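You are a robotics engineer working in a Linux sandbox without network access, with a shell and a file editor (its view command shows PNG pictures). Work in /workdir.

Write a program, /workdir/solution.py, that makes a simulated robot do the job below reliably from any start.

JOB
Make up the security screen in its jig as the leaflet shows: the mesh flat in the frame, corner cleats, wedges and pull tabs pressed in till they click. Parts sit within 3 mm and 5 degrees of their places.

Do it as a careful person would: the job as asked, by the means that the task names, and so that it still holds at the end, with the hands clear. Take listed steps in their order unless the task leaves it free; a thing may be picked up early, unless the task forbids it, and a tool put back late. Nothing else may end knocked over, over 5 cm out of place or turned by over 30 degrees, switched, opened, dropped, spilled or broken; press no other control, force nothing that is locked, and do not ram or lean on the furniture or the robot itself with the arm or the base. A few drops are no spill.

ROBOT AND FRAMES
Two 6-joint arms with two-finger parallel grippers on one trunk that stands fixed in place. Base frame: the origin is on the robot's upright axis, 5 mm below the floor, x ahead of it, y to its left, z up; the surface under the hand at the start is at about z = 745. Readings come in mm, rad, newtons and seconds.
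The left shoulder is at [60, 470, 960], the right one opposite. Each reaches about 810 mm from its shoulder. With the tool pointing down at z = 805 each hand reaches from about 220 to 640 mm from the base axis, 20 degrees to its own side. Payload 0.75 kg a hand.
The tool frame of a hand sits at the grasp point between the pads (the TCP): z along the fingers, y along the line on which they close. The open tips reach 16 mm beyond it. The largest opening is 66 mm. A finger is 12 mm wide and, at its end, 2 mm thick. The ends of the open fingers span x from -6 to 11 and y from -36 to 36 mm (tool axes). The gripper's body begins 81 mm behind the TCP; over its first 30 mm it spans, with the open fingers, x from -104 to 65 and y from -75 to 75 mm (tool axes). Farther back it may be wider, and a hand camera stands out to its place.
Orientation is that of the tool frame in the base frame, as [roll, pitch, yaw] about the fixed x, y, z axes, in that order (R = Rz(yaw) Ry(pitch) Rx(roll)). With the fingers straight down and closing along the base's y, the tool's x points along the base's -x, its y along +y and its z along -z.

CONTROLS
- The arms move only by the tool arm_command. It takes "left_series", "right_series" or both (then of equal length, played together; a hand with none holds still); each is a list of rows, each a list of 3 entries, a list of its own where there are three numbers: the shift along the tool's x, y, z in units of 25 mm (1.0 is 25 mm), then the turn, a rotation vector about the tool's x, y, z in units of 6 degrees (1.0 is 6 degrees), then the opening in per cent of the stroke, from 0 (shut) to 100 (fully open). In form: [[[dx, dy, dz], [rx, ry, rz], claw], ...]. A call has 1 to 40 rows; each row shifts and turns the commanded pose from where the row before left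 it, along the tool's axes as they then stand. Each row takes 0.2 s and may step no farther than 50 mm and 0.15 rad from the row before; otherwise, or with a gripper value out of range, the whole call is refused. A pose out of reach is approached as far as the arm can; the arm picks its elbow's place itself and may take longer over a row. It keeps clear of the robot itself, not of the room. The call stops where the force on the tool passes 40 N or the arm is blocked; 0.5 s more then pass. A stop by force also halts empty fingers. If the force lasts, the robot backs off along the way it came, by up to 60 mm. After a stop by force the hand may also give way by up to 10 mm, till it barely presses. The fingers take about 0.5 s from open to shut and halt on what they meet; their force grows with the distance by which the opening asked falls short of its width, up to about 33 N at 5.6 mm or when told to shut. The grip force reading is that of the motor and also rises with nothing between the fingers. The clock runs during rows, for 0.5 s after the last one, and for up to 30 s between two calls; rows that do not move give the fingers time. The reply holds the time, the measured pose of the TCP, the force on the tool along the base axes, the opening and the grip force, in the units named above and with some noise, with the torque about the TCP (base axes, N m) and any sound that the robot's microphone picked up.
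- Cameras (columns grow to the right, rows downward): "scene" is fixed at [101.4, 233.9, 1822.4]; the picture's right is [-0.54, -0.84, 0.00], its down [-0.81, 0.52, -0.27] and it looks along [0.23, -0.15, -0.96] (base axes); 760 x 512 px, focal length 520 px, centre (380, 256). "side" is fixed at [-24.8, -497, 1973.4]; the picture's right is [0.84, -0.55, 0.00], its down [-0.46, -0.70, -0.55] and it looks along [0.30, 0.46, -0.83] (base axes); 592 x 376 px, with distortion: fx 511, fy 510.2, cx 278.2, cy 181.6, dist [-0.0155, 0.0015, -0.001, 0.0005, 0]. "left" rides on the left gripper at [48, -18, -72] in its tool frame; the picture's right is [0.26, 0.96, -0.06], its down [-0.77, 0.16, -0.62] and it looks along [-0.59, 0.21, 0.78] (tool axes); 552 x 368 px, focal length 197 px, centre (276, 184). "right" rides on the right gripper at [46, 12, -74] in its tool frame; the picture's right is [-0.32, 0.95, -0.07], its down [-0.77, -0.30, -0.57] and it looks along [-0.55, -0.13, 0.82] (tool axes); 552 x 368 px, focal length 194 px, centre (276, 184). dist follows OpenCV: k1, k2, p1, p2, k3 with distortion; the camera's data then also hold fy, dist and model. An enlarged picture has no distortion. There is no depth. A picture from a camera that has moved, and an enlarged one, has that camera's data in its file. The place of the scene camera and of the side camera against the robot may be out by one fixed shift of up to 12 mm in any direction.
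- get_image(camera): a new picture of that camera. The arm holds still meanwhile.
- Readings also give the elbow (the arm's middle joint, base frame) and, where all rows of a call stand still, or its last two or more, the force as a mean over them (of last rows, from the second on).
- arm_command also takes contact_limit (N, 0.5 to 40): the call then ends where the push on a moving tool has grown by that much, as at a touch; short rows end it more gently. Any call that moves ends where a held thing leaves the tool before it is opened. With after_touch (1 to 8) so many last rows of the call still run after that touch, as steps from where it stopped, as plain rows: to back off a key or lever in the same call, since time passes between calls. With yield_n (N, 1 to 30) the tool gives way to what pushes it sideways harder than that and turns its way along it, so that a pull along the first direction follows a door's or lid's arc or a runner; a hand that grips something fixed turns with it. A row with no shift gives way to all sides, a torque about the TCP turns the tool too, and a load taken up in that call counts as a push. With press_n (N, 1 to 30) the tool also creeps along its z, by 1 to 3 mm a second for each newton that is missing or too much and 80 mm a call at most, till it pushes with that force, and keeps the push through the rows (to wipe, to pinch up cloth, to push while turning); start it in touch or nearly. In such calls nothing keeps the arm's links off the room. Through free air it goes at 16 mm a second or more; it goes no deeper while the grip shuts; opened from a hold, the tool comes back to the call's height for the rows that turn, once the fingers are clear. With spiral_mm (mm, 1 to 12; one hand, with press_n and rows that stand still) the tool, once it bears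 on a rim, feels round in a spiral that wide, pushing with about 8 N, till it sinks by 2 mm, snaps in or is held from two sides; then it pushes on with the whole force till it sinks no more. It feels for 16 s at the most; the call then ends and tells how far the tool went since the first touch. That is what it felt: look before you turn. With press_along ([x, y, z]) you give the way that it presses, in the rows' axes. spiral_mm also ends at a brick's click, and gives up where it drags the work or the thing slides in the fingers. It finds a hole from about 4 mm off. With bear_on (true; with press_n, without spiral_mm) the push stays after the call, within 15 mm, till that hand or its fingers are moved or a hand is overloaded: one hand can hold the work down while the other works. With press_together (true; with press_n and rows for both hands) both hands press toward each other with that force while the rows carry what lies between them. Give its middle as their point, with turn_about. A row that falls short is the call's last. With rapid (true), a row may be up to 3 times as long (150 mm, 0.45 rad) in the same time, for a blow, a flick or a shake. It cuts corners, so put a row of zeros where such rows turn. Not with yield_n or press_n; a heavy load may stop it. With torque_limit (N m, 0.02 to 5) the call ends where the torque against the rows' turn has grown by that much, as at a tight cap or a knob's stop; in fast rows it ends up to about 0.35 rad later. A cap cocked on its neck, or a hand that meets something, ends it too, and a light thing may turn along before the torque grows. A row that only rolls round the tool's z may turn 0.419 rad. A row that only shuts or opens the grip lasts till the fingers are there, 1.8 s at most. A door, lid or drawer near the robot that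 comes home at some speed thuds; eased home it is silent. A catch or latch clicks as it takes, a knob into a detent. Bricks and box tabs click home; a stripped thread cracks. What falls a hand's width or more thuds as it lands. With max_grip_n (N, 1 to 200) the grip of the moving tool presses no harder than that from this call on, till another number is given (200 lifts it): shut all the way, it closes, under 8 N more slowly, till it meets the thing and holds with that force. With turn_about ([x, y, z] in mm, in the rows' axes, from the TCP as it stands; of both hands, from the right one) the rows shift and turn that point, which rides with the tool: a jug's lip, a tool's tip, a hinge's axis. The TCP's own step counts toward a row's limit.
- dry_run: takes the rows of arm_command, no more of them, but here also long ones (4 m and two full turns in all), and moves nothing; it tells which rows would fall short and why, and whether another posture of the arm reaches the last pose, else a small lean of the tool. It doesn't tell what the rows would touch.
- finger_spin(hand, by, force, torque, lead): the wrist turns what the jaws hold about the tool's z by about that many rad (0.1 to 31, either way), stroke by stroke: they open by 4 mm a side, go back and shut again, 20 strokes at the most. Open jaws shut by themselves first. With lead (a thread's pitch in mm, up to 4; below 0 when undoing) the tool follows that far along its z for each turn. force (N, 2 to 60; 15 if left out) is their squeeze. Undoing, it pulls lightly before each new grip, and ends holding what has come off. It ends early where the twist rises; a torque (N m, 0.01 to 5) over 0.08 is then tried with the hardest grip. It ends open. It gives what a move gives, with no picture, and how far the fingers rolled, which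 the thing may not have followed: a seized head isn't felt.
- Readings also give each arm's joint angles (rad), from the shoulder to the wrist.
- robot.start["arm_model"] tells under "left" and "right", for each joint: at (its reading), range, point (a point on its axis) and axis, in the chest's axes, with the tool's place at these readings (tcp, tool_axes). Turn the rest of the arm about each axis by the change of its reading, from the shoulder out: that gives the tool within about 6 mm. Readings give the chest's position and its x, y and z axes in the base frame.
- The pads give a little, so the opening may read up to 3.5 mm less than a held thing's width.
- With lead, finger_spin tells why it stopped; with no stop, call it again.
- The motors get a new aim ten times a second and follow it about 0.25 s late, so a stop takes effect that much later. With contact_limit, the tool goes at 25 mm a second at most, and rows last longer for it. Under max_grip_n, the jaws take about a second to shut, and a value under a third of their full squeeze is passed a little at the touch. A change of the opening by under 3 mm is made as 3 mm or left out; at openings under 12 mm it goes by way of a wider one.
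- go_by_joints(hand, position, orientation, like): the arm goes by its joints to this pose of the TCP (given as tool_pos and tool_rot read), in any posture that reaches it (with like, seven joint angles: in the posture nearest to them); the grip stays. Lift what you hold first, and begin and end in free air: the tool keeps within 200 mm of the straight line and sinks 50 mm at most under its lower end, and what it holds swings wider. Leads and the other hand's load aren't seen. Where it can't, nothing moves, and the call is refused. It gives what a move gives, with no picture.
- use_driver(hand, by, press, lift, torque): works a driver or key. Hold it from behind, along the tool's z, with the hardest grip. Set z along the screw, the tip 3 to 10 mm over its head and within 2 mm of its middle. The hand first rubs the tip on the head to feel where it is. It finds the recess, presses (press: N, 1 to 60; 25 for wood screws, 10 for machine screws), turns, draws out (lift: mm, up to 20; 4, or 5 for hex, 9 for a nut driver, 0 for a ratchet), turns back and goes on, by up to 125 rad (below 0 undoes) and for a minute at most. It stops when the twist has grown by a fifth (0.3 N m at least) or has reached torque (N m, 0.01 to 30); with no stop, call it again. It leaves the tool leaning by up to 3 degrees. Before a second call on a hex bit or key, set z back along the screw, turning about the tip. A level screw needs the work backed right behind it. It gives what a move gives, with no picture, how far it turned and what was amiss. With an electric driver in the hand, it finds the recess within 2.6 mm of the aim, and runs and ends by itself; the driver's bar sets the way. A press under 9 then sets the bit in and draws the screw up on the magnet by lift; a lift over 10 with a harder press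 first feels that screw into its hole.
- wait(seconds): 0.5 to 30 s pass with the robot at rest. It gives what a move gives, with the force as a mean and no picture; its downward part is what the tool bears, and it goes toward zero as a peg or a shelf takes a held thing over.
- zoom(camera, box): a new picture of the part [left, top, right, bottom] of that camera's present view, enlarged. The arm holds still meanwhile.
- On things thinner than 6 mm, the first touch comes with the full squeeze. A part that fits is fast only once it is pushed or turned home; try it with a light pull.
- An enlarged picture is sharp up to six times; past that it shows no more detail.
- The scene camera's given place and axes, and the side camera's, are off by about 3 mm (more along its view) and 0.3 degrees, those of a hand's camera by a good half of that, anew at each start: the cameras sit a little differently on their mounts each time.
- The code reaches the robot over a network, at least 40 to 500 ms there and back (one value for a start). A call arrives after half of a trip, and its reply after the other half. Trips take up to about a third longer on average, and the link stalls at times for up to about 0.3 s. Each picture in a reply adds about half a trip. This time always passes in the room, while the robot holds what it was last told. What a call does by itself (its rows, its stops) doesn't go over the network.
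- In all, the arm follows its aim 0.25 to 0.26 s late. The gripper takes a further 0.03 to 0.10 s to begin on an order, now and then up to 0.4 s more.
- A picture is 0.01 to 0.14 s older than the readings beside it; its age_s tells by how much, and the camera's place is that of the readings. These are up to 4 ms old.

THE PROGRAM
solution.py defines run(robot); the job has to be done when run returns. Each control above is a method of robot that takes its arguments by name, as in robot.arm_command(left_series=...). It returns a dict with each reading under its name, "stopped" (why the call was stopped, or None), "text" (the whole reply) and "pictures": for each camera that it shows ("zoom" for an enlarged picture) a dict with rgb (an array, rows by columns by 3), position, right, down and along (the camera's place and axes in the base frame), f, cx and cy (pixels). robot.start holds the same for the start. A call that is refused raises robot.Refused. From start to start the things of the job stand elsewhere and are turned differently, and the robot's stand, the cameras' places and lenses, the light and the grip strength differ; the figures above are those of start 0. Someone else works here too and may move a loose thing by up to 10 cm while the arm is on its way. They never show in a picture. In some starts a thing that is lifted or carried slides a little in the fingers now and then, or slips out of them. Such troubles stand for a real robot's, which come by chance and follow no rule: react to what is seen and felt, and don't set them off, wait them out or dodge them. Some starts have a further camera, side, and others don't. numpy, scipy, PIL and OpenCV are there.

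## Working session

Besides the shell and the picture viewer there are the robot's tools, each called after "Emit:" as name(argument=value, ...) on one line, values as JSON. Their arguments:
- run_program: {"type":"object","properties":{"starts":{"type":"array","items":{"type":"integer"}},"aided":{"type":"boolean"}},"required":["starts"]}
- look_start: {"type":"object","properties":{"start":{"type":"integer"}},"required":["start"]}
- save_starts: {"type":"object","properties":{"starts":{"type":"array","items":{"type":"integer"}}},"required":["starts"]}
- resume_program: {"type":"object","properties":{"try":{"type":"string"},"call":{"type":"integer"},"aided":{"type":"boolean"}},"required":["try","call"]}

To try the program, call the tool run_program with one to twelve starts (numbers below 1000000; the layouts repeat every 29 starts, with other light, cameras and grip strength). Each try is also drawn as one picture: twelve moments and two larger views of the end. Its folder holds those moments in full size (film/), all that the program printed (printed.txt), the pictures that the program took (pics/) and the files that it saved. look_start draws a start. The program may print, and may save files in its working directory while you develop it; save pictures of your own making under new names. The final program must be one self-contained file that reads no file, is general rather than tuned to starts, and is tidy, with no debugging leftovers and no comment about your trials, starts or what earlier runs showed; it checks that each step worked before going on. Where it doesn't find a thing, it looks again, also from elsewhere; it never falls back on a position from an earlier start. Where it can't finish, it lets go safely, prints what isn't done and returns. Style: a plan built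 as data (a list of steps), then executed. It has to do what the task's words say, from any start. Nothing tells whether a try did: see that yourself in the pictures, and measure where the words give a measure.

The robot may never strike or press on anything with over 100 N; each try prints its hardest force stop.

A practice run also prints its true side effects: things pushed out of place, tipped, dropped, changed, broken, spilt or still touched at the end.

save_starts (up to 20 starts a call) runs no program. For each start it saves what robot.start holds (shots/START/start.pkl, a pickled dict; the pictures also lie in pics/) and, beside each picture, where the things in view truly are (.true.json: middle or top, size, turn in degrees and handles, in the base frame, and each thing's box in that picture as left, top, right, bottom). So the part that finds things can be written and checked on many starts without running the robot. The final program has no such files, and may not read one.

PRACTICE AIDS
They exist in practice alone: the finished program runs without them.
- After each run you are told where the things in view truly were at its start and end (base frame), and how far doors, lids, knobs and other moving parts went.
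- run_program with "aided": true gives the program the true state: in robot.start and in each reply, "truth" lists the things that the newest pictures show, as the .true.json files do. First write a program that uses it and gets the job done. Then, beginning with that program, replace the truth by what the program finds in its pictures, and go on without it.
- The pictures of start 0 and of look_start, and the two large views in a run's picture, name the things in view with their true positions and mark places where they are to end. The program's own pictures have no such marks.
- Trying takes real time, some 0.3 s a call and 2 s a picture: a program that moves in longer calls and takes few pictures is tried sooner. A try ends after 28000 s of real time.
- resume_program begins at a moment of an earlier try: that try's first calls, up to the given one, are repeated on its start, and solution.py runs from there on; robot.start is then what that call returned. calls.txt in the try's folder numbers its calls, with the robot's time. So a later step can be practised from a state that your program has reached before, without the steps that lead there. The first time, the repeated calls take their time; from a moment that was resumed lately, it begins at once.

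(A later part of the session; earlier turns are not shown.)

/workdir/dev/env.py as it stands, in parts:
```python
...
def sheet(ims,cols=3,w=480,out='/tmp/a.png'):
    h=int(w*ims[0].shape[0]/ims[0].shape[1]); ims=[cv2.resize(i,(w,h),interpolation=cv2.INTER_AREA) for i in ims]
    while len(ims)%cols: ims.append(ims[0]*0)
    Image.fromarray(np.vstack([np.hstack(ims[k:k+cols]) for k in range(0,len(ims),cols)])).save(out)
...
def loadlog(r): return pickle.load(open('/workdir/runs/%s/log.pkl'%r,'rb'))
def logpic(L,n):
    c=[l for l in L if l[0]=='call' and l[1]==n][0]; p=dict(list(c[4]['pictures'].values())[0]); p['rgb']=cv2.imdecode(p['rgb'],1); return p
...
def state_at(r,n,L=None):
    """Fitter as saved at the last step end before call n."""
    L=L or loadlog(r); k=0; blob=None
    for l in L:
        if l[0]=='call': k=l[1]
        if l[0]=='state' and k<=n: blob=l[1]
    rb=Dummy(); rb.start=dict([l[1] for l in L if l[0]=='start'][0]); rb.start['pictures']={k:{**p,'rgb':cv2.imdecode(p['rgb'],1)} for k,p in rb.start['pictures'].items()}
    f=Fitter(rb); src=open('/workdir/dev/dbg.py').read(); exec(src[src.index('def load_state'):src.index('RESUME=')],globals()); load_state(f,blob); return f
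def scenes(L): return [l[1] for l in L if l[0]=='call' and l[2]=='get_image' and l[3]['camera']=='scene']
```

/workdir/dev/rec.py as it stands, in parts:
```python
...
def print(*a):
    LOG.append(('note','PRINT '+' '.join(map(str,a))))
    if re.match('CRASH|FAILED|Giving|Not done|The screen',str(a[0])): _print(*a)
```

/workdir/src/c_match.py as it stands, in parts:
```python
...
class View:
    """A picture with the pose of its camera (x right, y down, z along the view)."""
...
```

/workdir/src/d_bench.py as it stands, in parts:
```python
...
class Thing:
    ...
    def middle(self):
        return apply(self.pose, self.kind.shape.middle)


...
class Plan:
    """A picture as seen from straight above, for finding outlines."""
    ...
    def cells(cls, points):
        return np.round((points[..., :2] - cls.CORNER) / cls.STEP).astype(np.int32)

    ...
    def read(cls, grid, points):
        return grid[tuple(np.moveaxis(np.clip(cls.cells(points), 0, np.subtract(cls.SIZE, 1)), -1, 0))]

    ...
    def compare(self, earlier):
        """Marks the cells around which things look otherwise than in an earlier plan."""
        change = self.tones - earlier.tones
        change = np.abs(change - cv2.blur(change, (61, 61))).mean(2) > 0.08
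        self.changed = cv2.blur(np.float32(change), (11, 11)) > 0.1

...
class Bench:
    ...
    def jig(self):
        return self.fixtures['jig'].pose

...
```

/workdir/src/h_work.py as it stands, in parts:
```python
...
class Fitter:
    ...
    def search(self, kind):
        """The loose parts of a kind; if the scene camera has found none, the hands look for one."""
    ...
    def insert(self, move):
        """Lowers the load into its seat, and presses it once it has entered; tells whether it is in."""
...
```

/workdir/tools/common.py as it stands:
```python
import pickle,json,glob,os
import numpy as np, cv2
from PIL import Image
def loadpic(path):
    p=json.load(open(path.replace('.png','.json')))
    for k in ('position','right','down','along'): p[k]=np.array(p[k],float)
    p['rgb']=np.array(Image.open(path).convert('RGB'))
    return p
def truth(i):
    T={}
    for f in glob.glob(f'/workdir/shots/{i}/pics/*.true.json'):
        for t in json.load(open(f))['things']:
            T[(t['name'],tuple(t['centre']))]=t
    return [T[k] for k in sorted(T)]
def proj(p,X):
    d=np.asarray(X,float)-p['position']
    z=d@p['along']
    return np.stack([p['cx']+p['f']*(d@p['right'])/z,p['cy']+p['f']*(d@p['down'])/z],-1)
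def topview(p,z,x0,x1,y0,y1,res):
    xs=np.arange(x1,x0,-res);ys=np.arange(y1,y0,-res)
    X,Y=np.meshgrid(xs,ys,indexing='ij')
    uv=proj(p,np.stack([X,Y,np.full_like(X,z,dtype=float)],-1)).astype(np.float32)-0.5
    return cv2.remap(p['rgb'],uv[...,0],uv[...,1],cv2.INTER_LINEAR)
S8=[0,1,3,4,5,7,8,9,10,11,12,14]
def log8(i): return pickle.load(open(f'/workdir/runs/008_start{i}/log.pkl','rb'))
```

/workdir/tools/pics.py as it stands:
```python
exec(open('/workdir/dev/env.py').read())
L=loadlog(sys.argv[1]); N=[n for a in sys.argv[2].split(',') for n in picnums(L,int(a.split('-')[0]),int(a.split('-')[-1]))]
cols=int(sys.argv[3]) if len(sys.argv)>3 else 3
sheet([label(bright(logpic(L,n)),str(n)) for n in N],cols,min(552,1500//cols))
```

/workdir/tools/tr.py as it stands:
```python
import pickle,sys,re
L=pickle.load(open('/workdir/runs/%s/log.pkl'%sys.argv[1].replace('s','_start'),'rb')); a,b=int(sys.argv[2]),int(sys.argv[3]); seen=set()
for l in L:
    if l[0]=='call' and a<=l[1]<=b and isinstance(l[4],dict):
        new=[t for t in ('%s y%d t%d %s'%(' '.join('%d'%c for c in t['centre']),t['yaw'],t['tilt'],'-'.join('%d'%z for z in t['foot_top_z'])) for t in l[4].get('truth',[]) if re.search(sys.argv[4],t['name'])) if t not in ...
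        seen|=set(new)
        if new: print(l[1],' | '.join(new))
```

View /tmp/a.png

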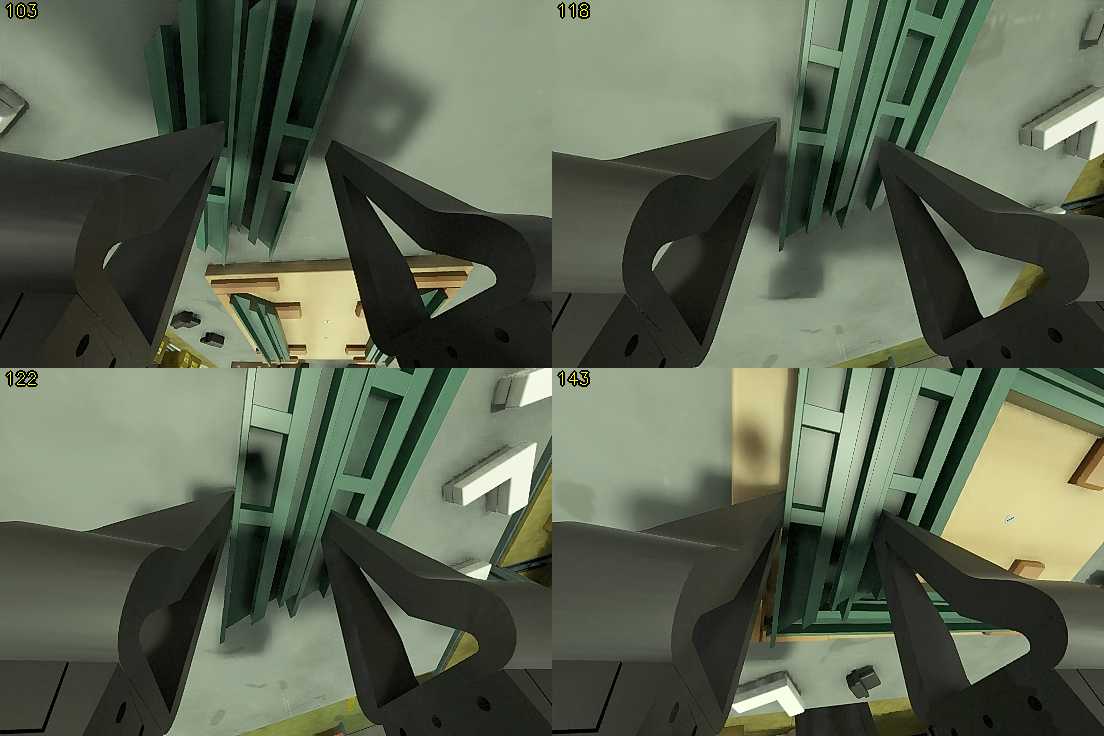

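```bash
cd /workdir && cat > tools/widths.py <<'E'
import pickle,sys,glob,re,numpy as np
for r in sorted(glob.glob('/workdir/runs/%s_start*'%sys.argv[1]),key=lambda s:int(s.split('start')[-1])):
    L=pickle.load(open(r+'/log.pkl','rb')); st=[l for l in L if l[0]=='state']
    if not st: continue
    sys.path.insert(0,'/workdir'); s=[v for v in [l[1] for l in L if l[0]=='shapes'][0].values() if v[1]!=1][-1][1]; out=''
    for l in L:
        if l[0]!='note': continue
        t=l[1].split()
        if t[0]=='STEP':
            k=int(t[1]); out+={4:' C:',9:' W:',13:' T:'}.get(k,'')
        if t[0]=='pick':
            w=float(t[2]); n=36 if k<4 else 15 if k<8 else 16 if k<13 else 7 if w<15 else 26
            out+=' %d'%round(10*(w-n*s))
    print(r.split('start')[-1],'%.3f'%s,out[:230])
E
python3 tools/widths.py 022; python3 tools/show.py 022_start8 160 192 nc | grep -v "PRINT\|park" | cut -c1-130 | tail -26; python3 tools/tr.py 022s8 155 190 'short frame bar' | tail -12
```

```text
0 0.998  -4 -4 -6 0 C: -13 -13 -11 -13 -13 -11 -13 -11 -11 -13 -13 -13 -13 -13 -15 W: -12 -12 -12 -12 -12 -12
1 0.944  0 0 -8 -8 -8 -8
2 1.020  -2 -3 -3 -5 4 C: -11 -13 -13 -11 -14 W: -9 -9 -9 -9 -9 -9 -9 -6 -8 -9
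4 0.977  4 -6 -6 -6 -6 C: -12 -12 -14 -12
5 0.977  -4 -4 -4 -4 -6 -6 -6 -6 -6 C: -13 -11 -15 -15 -15 W: -10 -10 -10 -12 -10 -10
6 1.079  -5 -5 22 22 -5 -5 -5 C: -15 -15 -12 -12 -15 -15 W: -11 -11 -11 -11 -11 -11 -23 -23 -23 -23 -23 -23 -23 -23 -23 T: -11 -11 -22 -11
7 1.066  -3 18 5 -3 -3 -3 -3 C: -14 -14 -14 -14 -14 W: -9 -1 -9 -9 -9 T: -10 -7 -10 -21
8 1.049  3 3 -4 -4 -4 -4 C: -14 -14 -14 -14 -11 -11 W: -12 -8 -12 -12 -12 -8 -22 -22 -22 -18 -22 -22 -22 -18 -22 -22 -18 -18 -18 T:
10 0.978  -4 -4 -4 -4 -1 -6 C: -4 -12 -14 -14 -14 W: -10 -8 -16 -18 3
11 1.020  8 -1 -4 -4 -4 C: -14 -14 -14 -14
12 1.032  1 8 -1 -1 -1 C: -14 -12 -14 -14 -12 W: -7 3 3 -8 -8 -10 -19 -19 -19 -19 -19 -19 -19 -19 -19 T: -8 -22 -8 -8
13 1.034  -1 -4 -7 -7 -7 C: -14 -1 -14 -14
166    watch_load TRUE d[ 8 -4 -6] tilt 1 vs 1
166    pick w 37.4 in hand [ 0.3 -0.1  0.8 -0.7  0.6  0.2]
167 arrive.follow.send l 17 316.5 [347.7, 2.8, 776.2] F [0.4, -1.4, 1.3] w 37.4
168    watch_load TRUE d[ 7 -6 -7] tilt 0 vs 0
169 arrive.follow.send l 5 319.1 [342.9, -5.2, 772.4] F [-3.2, -0.8, 15.6] w 37.4
170 arrive.follow.send l 5 320.8 [345.1, -5.4, 772.1] F [-1.6, -2.4, 18.5] w 37.4
171 arrive.follow.send l 5 322.6 [345.3, -5.5, 771.8] F [-3.4, -2.8, 22.7] w 37.4
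172 arrive.follow.send l 6 324.6 [346.4, -4.8, 770.9] F [-3.4, -4.4, 27.0] w 37.7
174 arrive.follow.send l 5 327.2 [346.5, -3.8, 768.3] F [-3.7, -3.2, 26.7] w 37.7
176 arrive.follow.send l 5 330.1 [344.8, -2.1, 766.5] F [-6.7, -0.6, 28.8] w 37.7
178 arrive.follow.send l 6 333.3 [348.0, 2.2, 754.0] F [-3.4, -2.0, 21.8] w 34.3
179    watch_load TRUE d[ 6 -6 -5] tilt 10 vs 9
181 arrive.follow.send l 7 337.3 [346.6, 0.4, 753.5] F [-4.8, 1.1, 34.8] w 34.3
182 arm_command stopped in row 4 (left hand): the force on the tool passed its limit at 41 N (the readings are from after the stop
182 arrive.follow.send l 4 339.1 [344.2, 2.5, 753.8] F [2.4, -2.5, 2.7] w 34.3
182   ! relay the left arm was stopped in row 4 (left hand): the force on the tool passed its limit at 41 N (the readings are from
183 glide.follow.send l 4 340.6 [348.4, 3.4, 778.7] F [3.5, -8.4, -3.9] w 34.3
185 arrive.follow.send l 23 347.3 [501.8, 266.0, 752.5] F [-9.1, -1.2, 32.5] w 34.3
186    watch_load TRUE d[ 8 -5 -6] tilt 1 vs 1
188 arm_command stopped in row 5 (left hand): the force on the tool passed its limit at 54 N (the readings are from after the stop
188 arrive.follow.send l 5 351.1 [510.7, 260.7, 752.7] F [0.5, 0.2, 0.9] w 34.3
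189 glide.follow.send l 4 352.6 [518.1, 258.7, 752.0] F [-16.0, 7.7, 30.7] w 34.3
190 free_hands.sink.send l 1 353.6 [518.8, 258.1, 751.7] F [-16.7, 7.8, 33.2] w 34.3
191 arm_command stopped in row 1 (left hand): the force on the tool passed its limit at 40 N (the readings are from after the stop
191 free_hands.sink.send l 1 354.9 [520.5, 257.3, 752.1] F [0.5, 0.1, 1.5] w 34.3
192 release.grip.send l 2 356.3 [520.9, 257.1, 752.2] F [3.7, -2.1, -0.4] w 42.5
175 345 -2 760 y99 t0 753-767
176 343 0 760 y100 t0 752-767
177 343 0 760 y99 t0 752-768
178 346 6 760 y98 t10 736-784
181 346 3 761 y100 t3 752-770
182 343 5 761 y100 t2 752-770
183 348 6 786 y101 t3 776-795
184 351 17 767 y101 t3 756-778
185 507 262 762 y9 t1 752-771
188 516 257 761 y10 t1 753-770
189 523 254 761 y9 t2 751-772
190 523 254 761 y9 t2 750-772
```

```bash
cd /workdir && cat > /tmp/t.py <<'E'
exec(open('/workdir/dev/env.py').read())
F=[]
for r in sorted(glob.glob('/workdir/runs/022_start*')):
    r=r.split('/')[-1]; L=loadlog(r)
    F+=[l[4][('left' if 'left_series' in l[3] else 'right')+'_force'] for l in L if l[0]=='call' and l[2]=='arm_command' and 'arrive' in l[5][-4:] and isinstance(l[4],dict)]
    # things unknown to the bench at the end of step 2
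    n=0;k=0
    for l in L:
        if l[0]=='call':
            n=l[1]
            if l[2]=='get_image' and l[3]['camera']=='scene': T=l[4]['truth']
        if l[0]=='state':
            k+=1
            if k==3: break
    b=state_at(r,n,L).bench
    P=np.array([t.middle[:2] for t in b.things]); TT=[t for t in T if re.search('bar|cleat|wedge|tab$|sheet',t['name']) and 'board' not in t['name']]
    print(r,'missing',[(t['name'],t['centre'],t['tilt']) for t in TT if np.linalg.norm(P-t['centre'][:2],axis=1).min()>25 and 'short frame' not in t['name']],'phantom',[(t.kind.name,t.middle.round(),round(t.merit,1)) for t in b.things if not t.seated and t.kind.name!='board' and min(np.linalg.norm(t.middle[:2]-x['centre'][:2]) for x in TT)>25])
F=np.array(F); print(len(F),np.histogram(F[:,2],[-20,-5,0,3,4,5,6,7,8,9,10,12,15,20,50])[0]); print(np.histogram(np.hypot(F[:,0],F[:,1]),[0,3,5,7,9,12,15,20,50])[0])
E
python3 /tmp/t.py
```

```text
022_start0 missing [('corner cleat', [287.0, 169.0, 753.0], 0)] phantom []
022_start1 missing [] phantom []
022_start10 missing [] phantom []
022_start11 missing [] phantom []
022_start12 missing [] phantom []
022_start13 missing [] phantom []
022_start2 missing [] phantom []
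022_start4 missing [('corner cleat', [362.0, 144.0, 745.0], 0)] phantom [('cleat', array([376., 117., 750.]), np.float64(0.8))]
022_start5 missing [] phantom []
022_start6 missing [] phantom []
022_start7 missing [('pull tab', [502.0, 171.0, 747.0], 90)] phantom []
022_start8 missing [('short mesh wedge', [380.0, -40.0, 744.0], 90)] phantom []
3252 [   0   96 2585  264   39   24   11   13   10   12   13   25   35  125]
[2497  292  191  120  100   33    9   10]
```

```bash
cd /workdir && cat > /tmp/t.py <<'E'
exec(open('/workdir/dev/env.py').read())
for r in sorted(glob.glob('/workdir/runs/022_start*')):
    r=r.split('/')[-1]; L=loadlog(r); out=[]; last=-99
    for l in L:
        if l[0]=='call' and l[2]=='arm_command' and 'arrive' in l[5][-4:] and isinstance(l[4],dict):
            F=l[4][('left' if 'left_series' in l[3] else 'right')+'_force'][2]
            if F>10:
                w=[x for x in l[5] if x not in('new','send','follow','call','arrive')]
                if l[1]-last>6: out.append([l[1],'.'.join(w[-3:])[-24:],0])
                out[-1][2]+=1; last=l[1]
    print(r[9:],' | '.join('%d %s x%d'%tuple(o) for o in out)[:400])
ims=[]
for r in ('022_start8','022_start0'):
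    L=loadlog(r); b=state_at(r,200,L).bench; n=[x for x in scenes(L) if x<200][-1]
    p=Plan(View(logpic(L,n)),b.beyond_table); t=p.tones
    g=cv2.morphologyEx(t,cv2.MORPH_GRADIENT,np.ones((3,3))).max(2)
    im=np.clip(np.exp(t)*140,0,255).astype('u1'); im2=im.copy(); im2[g>.2]=(255,255,0); im2[g>.3]=(255,0,0)
    ims.append(np.hstack([x[::-1,::-1][40:,90:560] for x in(im,im2)]))
Image.fromarray(np.vstack(ims)).save('/tmp/a.png')
E
python3 /tmp/t.py
```

```text
0 1026 press_home.touch.settle x5
1 366 set_down.bring.settle x7 | 411 pick.pick.travel x1
10 580 seat.bring.settle x4 | 790 seat.bring.settle x4
11 400 advance.spread.travel x1 | 410 advance.spread.travel x1 | 420 advance.spread.travel x1
12 
13 363 advance.spread.travel x5 | 382 advance.spread.travel x4 | 400 advance.spread.travel x1
2 757 seat.bring.settle x14 | 782 set_down.bring.travel x4 | 817 pick.pick.settle x1 | 883 seat.bring.settle x28 | 1058 seat.bring.settle x16 | 1083 set_down.bring.travel x3
4 
5 624 seat.bring.settle x1 | 765 seat.bring.settle x20 | 836 seat.bring.settle x17 | 891 seat.bring.settle x11 | 1038 seat.bring.settle x24 | 1083 press_home.touch.travel x10
6 287 seat.bring.settle x1
7 568 pick.pick.settle x5
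8 169 set_down.bring.settle x9
```

View /tmp/a.png

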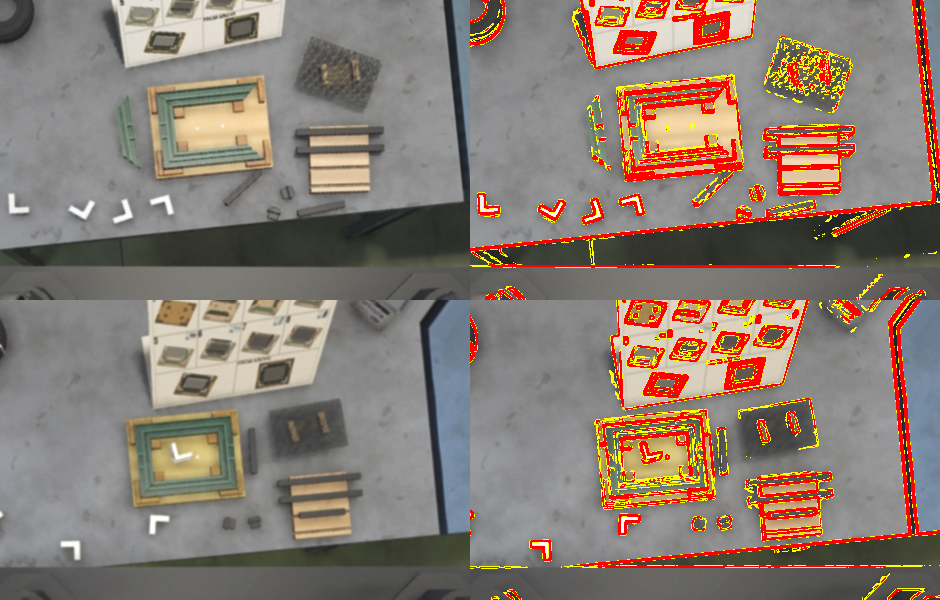

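```bash
cd /workdir && python3 tools/show.py 022_start2 703 900 n | grep -v "PRINT\|press 6.0 False" | cut -c1-130 | awk '!/watch_load/ || (c++%3==0)' | head -32; python3 tools/pics.py 022_start2 745-756,879-886 3
```

```text
703    seat left cost 1.0 at [56.1  0.  11.3] z [28.  0.] off [-0.9  0.2  3.3  1.8 -1.5  0.4] click True
703 STEP 11 right short wedge
708    survey sw1.8[ 339 -306  759] sw1.8[ 380 -292  759]
718    watch_load TRUE d[-10  -5 -10] tilt 1 vs 1
718    pick w 15.4 in hand [ 1.2  0.   0.5  0.1 -0.5 -0.2]
722    DROP [513.6 -14.5 784.8]
723   ! seat the short wedge slipped out of the fingers
741    survey sw1.8[ 379 -293  759]
753    pick w 15.4 in hand [-0.6 -0.   0.6  0.   0.5  0.1]
756    watch_load TRUE d[-8 -2 -9] tilt 0 vs 0
778 arm_command stopped in row 5 (right hand): the force on the tool passed its limit at 48 N (the readings are from after the sto
778   ! seat the right arm was stopped in row 5 (right hand): the force on the tool passed its limit at 48 N (the readings are fro
783    watch_load TRUE d[ -8   0 -10] tilt 2 vs 3
792 arm_command stopped in row 1 (right hand): the force on the tool passed its limit at 40 N (the readings are from after the sto
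792    lower [-1.8 -1.2  2.3  0.5  0.5  0.1]
813    survey sw1.5[327  68 750] sw0.8[516 -13 777]
826   ! pick the short wedge slipped out of the fingers
826   ! seat the short wedge slipped out of the fingers
833    survey sw0.8[516 -13 777] sw1.9[332  69 748]/49
845    pick w 15.4 in hand [ 0.6 -0.2 -2.2  3.  -0.5  0.1]
847    watch_load TRUE d[-10   0  -9] tilt 12 vs 0
850    lower [ 0.3 -0.9 -0.6 -0.3  0.1  0. ]
852    relay left cost 8.5 at [12.2 -0.2  9.6] z [  0. -14.] to [309.   69.8 749.6]
860   ! pick the short wedge was missed by the fingers
860   ! seat the short wedge was missed by the fingers
867    survey sw0.8[516 -13 777] sw1.8[306  72 748]/49
878    pick w 15.7 in hand [-0.8 -0.  -2.6  3.9  0.3 -0.4]
880    watch_load TRUE d[-9 -2 -9] tilt 8 vs 1
```

View /tmp/a.png

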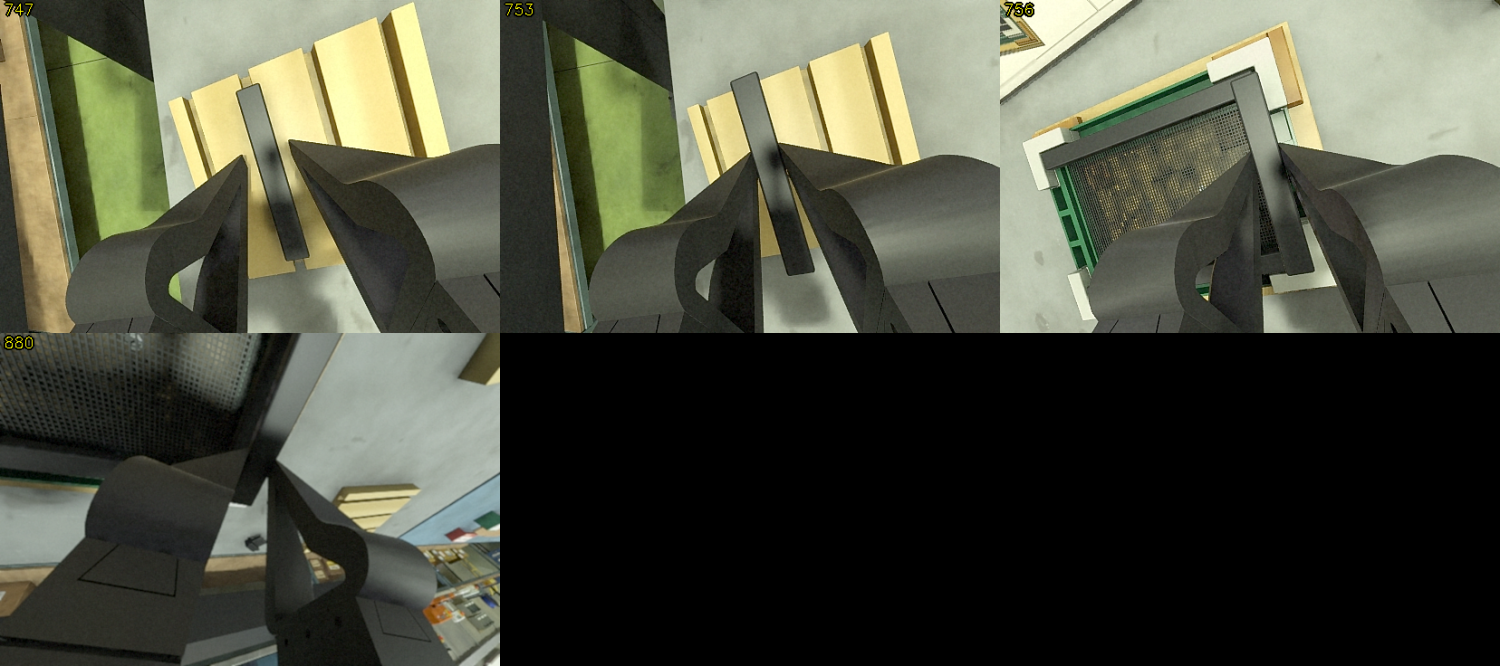

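```bash
cd /workdir && python3 tools/show.py 022_start5 590 750 n | grep -v "PRINT\|press 6.0 False\|watch_load" | cut -c1-130 | head -20; python3 tools/tr.py 022s5 590 750 'long mesh wedge' | awk 'NR<=4 || NR%8==0' | head -9; echo;  python3 tools/show.py 022_start10 505 725 n | grep -v "PRINT\|press 6.0 False\|! seat\|! relay" | cut -c1-130 | head -32
```

```text
590    pick w 14.6 in hand [-0.5  0.4  0.4 -0.2  0.1 -0.5]
594    DROP [ 570.5 -195.5  778.4]
595   ! seat the long wedge slipped out of the fingers
611    survey lw1.8[ 365 -442  758] lw1.0[ 574 -149  775]/97
620    pick w 14.6 in hand [-0.6 -0.3  0.2  0.2 -0.4 -0.5]
640    lower [-1.4 -0.1  1.6  0.3  0.4 -0. ]
647 arm_command None ['heard: snap']
648    press 30.0 True
650    seat right cost 0.7 at [53.8  0.   9.5] z [-10.   0.] off [ 0.9 -0.9  1.1 -0.2 -3.3  0.6] click True
650 STEP 10 near long wedge
654    survey lw1.0[ 574 -149  775]/97
664   ! pick the right arm did not get where it was sent
664   ! relay the right arm did not get where it was sent
669    survey lw1.0[ 590 -148  773]/122
672    inspect [  -5.2 -139.7    3.1  152.7    0.2    0.1]
676    survey lw1.2[ 589 -150  771]/152
679    inspect [  -3.9 -141.3    3.1  175.7    0.1   -0.3]
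683    survey lw1.2[ 591 -149  771]/175
686    inspect [  -3.6 -145.1    4.2 -173.7   -0.2    1.8]
690    survey lw1.2[ 595 -149  772]/173
590 409 -452 791 y-103 t0 784-799 | 366 -442 755 y-103 t0 748-762
591 579 -150 790 y-96 t1 782-797
592 579 -150 789 y-96 t1 781-797
593 586 -151 787 y-97 t0 779-795
619 368 -440 792 y-103 t1 784-799
629 581 -144 778 y84 t1 769-786
637 581 -144 778 y84 t1 770-787
649 557 -142 770 y-98 t49 760-781

506    watch_load TRUE d[7 3 3] tilt 1 vs 1
506    pick w 14.6 in hand [-0.8 -0.2  0.6 -0.3  0.7  0.1]
508    DROP [ 534.1 -395.3  810.4]
534    survey lw1.4[ 467 -429  748]/49
541   ! pick the long wedge is not where it was
561    survey lw1.4[ 464 -428  748]/49
572 arm_command stopped in row 6 (right hand): the force on the tool passed its limit at 41 N (the readings are from after the sto
575    watch_load TRUE d[18 22  3] tilt 175 vs 42
575    pick w 14.8 in hand [  7.    2.3  10.2 -11.5  14.8  -1.2]
579    watch_load TRUE d[  1 -13  -2] tilt 141 vs 8
586 arm_command stopped in row 4 (right hand): the force on the tool passed its limit at 41 N (the readings are from after the sto
608    survey lw1.4[ 576 -106  798] lw1.7[ 472 -456  748]/49
621   ! pick the long wedge was missed by the fingers
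627    survey lw1.7[ 472 -456  748]/49 lw1.2[ 566 -118  826]/52
637   ! pick the long wedge was missed by the fingers
653    survey lw1.7[ 472 -456  748]/49 lw1.1[ 566 -118  827]/52
660   ! pick the right arm did not get where it was sent
666    survey lw1.1[ 571 -111  819]/83 lw1.7[ 472 -456  748]/49
674   ! pick the long wedge was missed by the fingers
689    survey lw1.7[ 472 -456  748]/49 lw1.0[ 566 -115  826]/52
702    watch_load TRUE d[10  1 19] tilt 65 vs 32
702    pick w 14.0 in hand [  2.3  -3.7   0.7 -14.6   2.3  -0.2]
704    watch_load TRUE d[ 2 -1 18] tilt 33 vs 0
706    watch_load TRUE d[ 2  0 18] tilt 32 vs 0
709    lower [-1.3 -0.7  5.8 -0.5  0.1  0.2]
711    relay right cost 10.9 at [-68.4  -0.1   9.4] z [  0. -14.] to [ 461.1 -441.   749.3]
720 arm_command stopped in row 1 (right hand): the force on the tool passed its limit at 47 N (the readings are from after the sto
720   ! pick the right arm was stopped in row 1 (right hand): the force on the tool passed its limit at 47 N (the readings are fro
722 STEP 10 near long wedge
```

```bash
cd /workdir && cat tools/rep.py; python3 tools/show.py 022_start2 836 848 m | cut -c1-130; python3 tools/rep.py 'refind|best_guess|watch' 022s2:838-847 | tail -3
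```

```text
exec(open('/workdir/dev/env.py').read())
# usage: rep.py filter run:calls ...   (flag r: match again)
ims=[]; again='r' in sys.argv
for a in sys.argv[2:]:
    if ':' not in a: continue
    R=Replay(a.split(':')[0].replace('s','_start'))
    for c in a.split(':')[1].split(','):
        seen=set()
        for n,l in R.pick(sys.argv[1],int(c.split('-')[0]),int(c.split('-')[-1])):
            if n not in seen or 'a' in sys.argv: ims+=[R.draw(n,l,again,k) for k in range(len(l[5][0]))]
            seen.add(n)
cols=2 if len(ims) in(1,2,4) else 3 if len(ims)<=9 else 4
sheet(ims[:16],cols,min(552,1400//cols))
836    look.learn 0.43/130 [-0.5  0.3 -0.2 -0.  -0.3  0.1]
836    refind.learn 0.75/97 [-0.1  0.1 -0.8  0.2  2.1 -0.2]
839    look.learn 0.38/122 [-0.  -0.1 -0.4 -0.3 -0.1  0.1]
839    refind.learn 0.72/103 [ 0.  -0.3  0.3 -0.2  1.3 -0. ]
845    look.learn 0.39/100 [-0.4 -0.1  0.3  0.   0.   0.1]
845    watch_load.best_guess 0.83/87 [-1.  -0.9 -1.1 -0.9  1.6  0.5]
845    watch_load.best_guess 0.86/88 [-1.6 -1.  -2.1  0.  -1.1  0.3]
847    look.learn 0.58/96 [ 0.2  0.  -0.8 -0.  -0.1  0. ]
847    watch_load.best_guess 0.80/91 [-0.  -0.  -0.1  0.   0.   0. ]
847    watch_load.best_guess 0.81/91 [-0.1 -0.  -0.3  0.1  0.3  0. ]
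```

View /tmp/a.png

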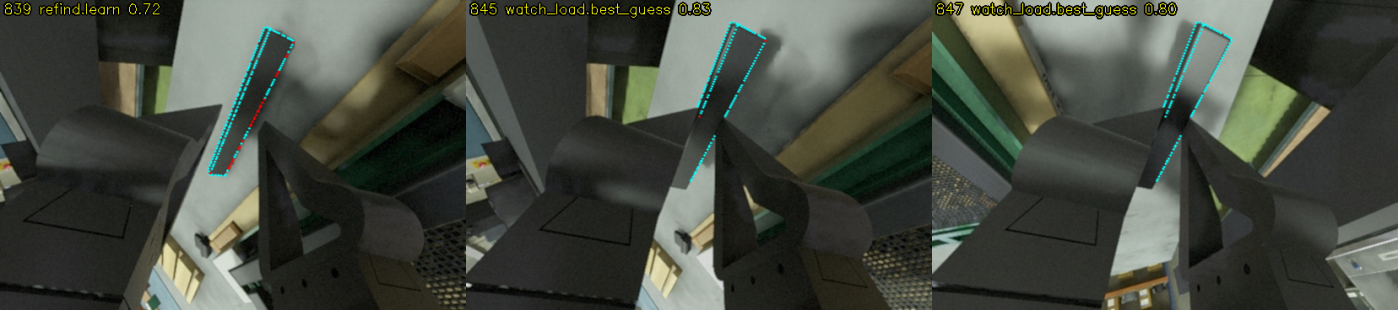

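```bash
cd /workdir && cat > /tmp/t.py <<'E'
exec(open('/workdir/dev/env.py').read())
ims=[]
for r,n in (('022_start2',723),('022_start5',595),('022_start0',1144),('021_start8',481),('021_start9',202),('021_start9',766),('019_start5',854),('022_start8',1050)):
    L=loadlog(r); b=state_at(r,n,L).bench; S=scenes(L); k=0
    for l in L:
        if l[0]=='call': k=l[1]
        if l[0]=='state' and k<=n: st=k
    a=[x for x in S if st<=x<n] or [x for x in S if x<n][-1:]
    p0,p=(Plan(View(logpic(L,x)),b.beyond_table) for x in (a[0],[x for x in S if x>n][0])); p.compare(p0)
    ch=p.tones-p0.tones; ch=np.abs(ch-cv2.blur(ch,(61,61))).mean(2)
    im=np.clip(np.exp(p.tones*.8)*170,0,255).astype('u1'); im2=np.dstack([np.clip(ch*1500,0,255)]*2+[p.changed*160]).astype('u1')
    i,j=Plan.cells(b.jig[:3,3]); ims.append(np.vstack([x[i-52:i+52,j-62:j+62][::-1,::-1] for x in(im,im2)]))
sheet(ims,8,186)
E
python3 /tmp/t.py; cat src/e_kin.py | sed -n '/^class Calibration/,$p'
```

```text
class Calibration:
    """Where the tool and its camera truly are for given joint readings; it learns from each picture."""
    OFFSETS, SAG, BASE, SCALE, CAMERA = slice(0, 6), slice(6, 10), slice(10, 16), 16, slice(17, 23)
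    DOUBTS = np.r_[0.012, 0.012, 0.012, 0.04, 0.04, 0.05, 0.005, 0.005, 0.012, 0.005,
                   [8.0] * 3, [0.005] * 3, 0.006, [1.6] * 3, [0.003] * 3]
    ANCHOR = np.array([480.0, 0.0, 760.0])

    def __init__(self, side, mount):
        self.side, self.mount = side, mount
        self.values, self.covariance = np.zeros_like(self.DOUBTS), np.diag(self.DOUBTS ** 2)
        self.last_place = self.ANCHOR

    def errors(self, joints, values):
        """True joint angles less their readings."""
        _, shoulder, elbow, roll, pitch, _ = np.moveaxis(joints, -1, 0)
        fore = np.sin(shoulder + elbow)
        loads = (np.sin(shoulder + CRANK), fore, -fore * np.sin(roll) * np.sin(pitch),
                 fore * np.cos(roll) * np.cos(pitch) + np.cos(shoulder + elbow) * np.sin(pitch))
        errors = np.zeros_like(joints) + values[self.OFFSETS]
        errors[..., 1:5] += np.stack(loads, -1) * values[self.SAG]
        return errors

    def base(self, values):
        return twisted(np.eye(4), values[self.BASE], self.ANCHOR)

    def in_world(self, pose, values):
        return self.base(values) @ shift((pose[:3, 3] - self.ANCHOR) * values[self.SCALE]) @ pose

    def tool(self, joints):
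        return self.in_world(chain(self.side, joints + self.errors(joints, self.values))[0], self.values)

    def camera_in_tool(self, values):
        return twisted(self.mount, values[self.CAMERA])

    def camera(self, joints, values):
        tool = chain(self.side, joints + self.errors(joints, values))[0]
        return self.in_world(tool @ self.camera_in_tool(values), values)

    def joints(self, poses):
        """The readings at which the tool truly has these poses."""
        poses = inv(self.base(self.values)) @ poses
        poses[..., :3, 3] = self.ANCHOR + (poses[..., :3, 3] - self.ANCHOR) / (1 + self.values[self.SCALE])
        true = joints_of(self.side, poses)
        return true - self.errors(true - self.values[self.OFFSETS], self.values)

    def rates(self, camera, pivot):
        """The twist of a camera pose, given as a function of the values, for a change of each value."""
        pose, steps = camera(self.values), np.diag(self.DOUBTS * 0.01)
        return np.array([twist_between(pose, camera(self.values + step), pivot) / step.sum() for step in steps]).T

    def wander(self, place):
        """The scene camera's map is not quite true to scale, so it holds less well far from the last look."""
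        self.covariance[self.BASE, self.BASE] += doubt_of(0.003 * np.linalg.norm(place - self.last_place), 0)
        self.last_place = place

    def learn(self, view, camera, pivot, landmarks, others, play=doubt_of(0.25, 0.08), least=0.45):
        """Corrects the values and the view's pose by where the landmarks show, given the play that they have.

        The match that is returned holds the motion that remains for the landmarks; it is None if they don't show.
        """
        rates = self.rates(camera, pivot)
        doubt = 2 * rates @ self.covariance @ rates.T + play + doubt_of(0.7, 0.25)
        before = view.pose = camera(self.values)
        found = match([(view, others)], landmarks, pivot, doubt)
        if found.share < least or found.count < 15:
            return None
        seen = -twist_between(np.eye(4), found.motion, pivot)
        damping = np.linalg.inv(np.eye(6) + 0.2 * found.information @ play) * 0.2
        pull = damping @ (found.information + np.linalg.inv(doubt)) @ seen
        self.covariance = np.linalg.inv(np.linalg.inv(self.covariance) + rates.T @ damping @ found.information @ rates)
        self.values = self.values + self.covariance @ rates.T @ pull
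        view.pose = camera(self.values)
        return found._replace(motion=view.pose @ inv(before) @ found.motion)
```

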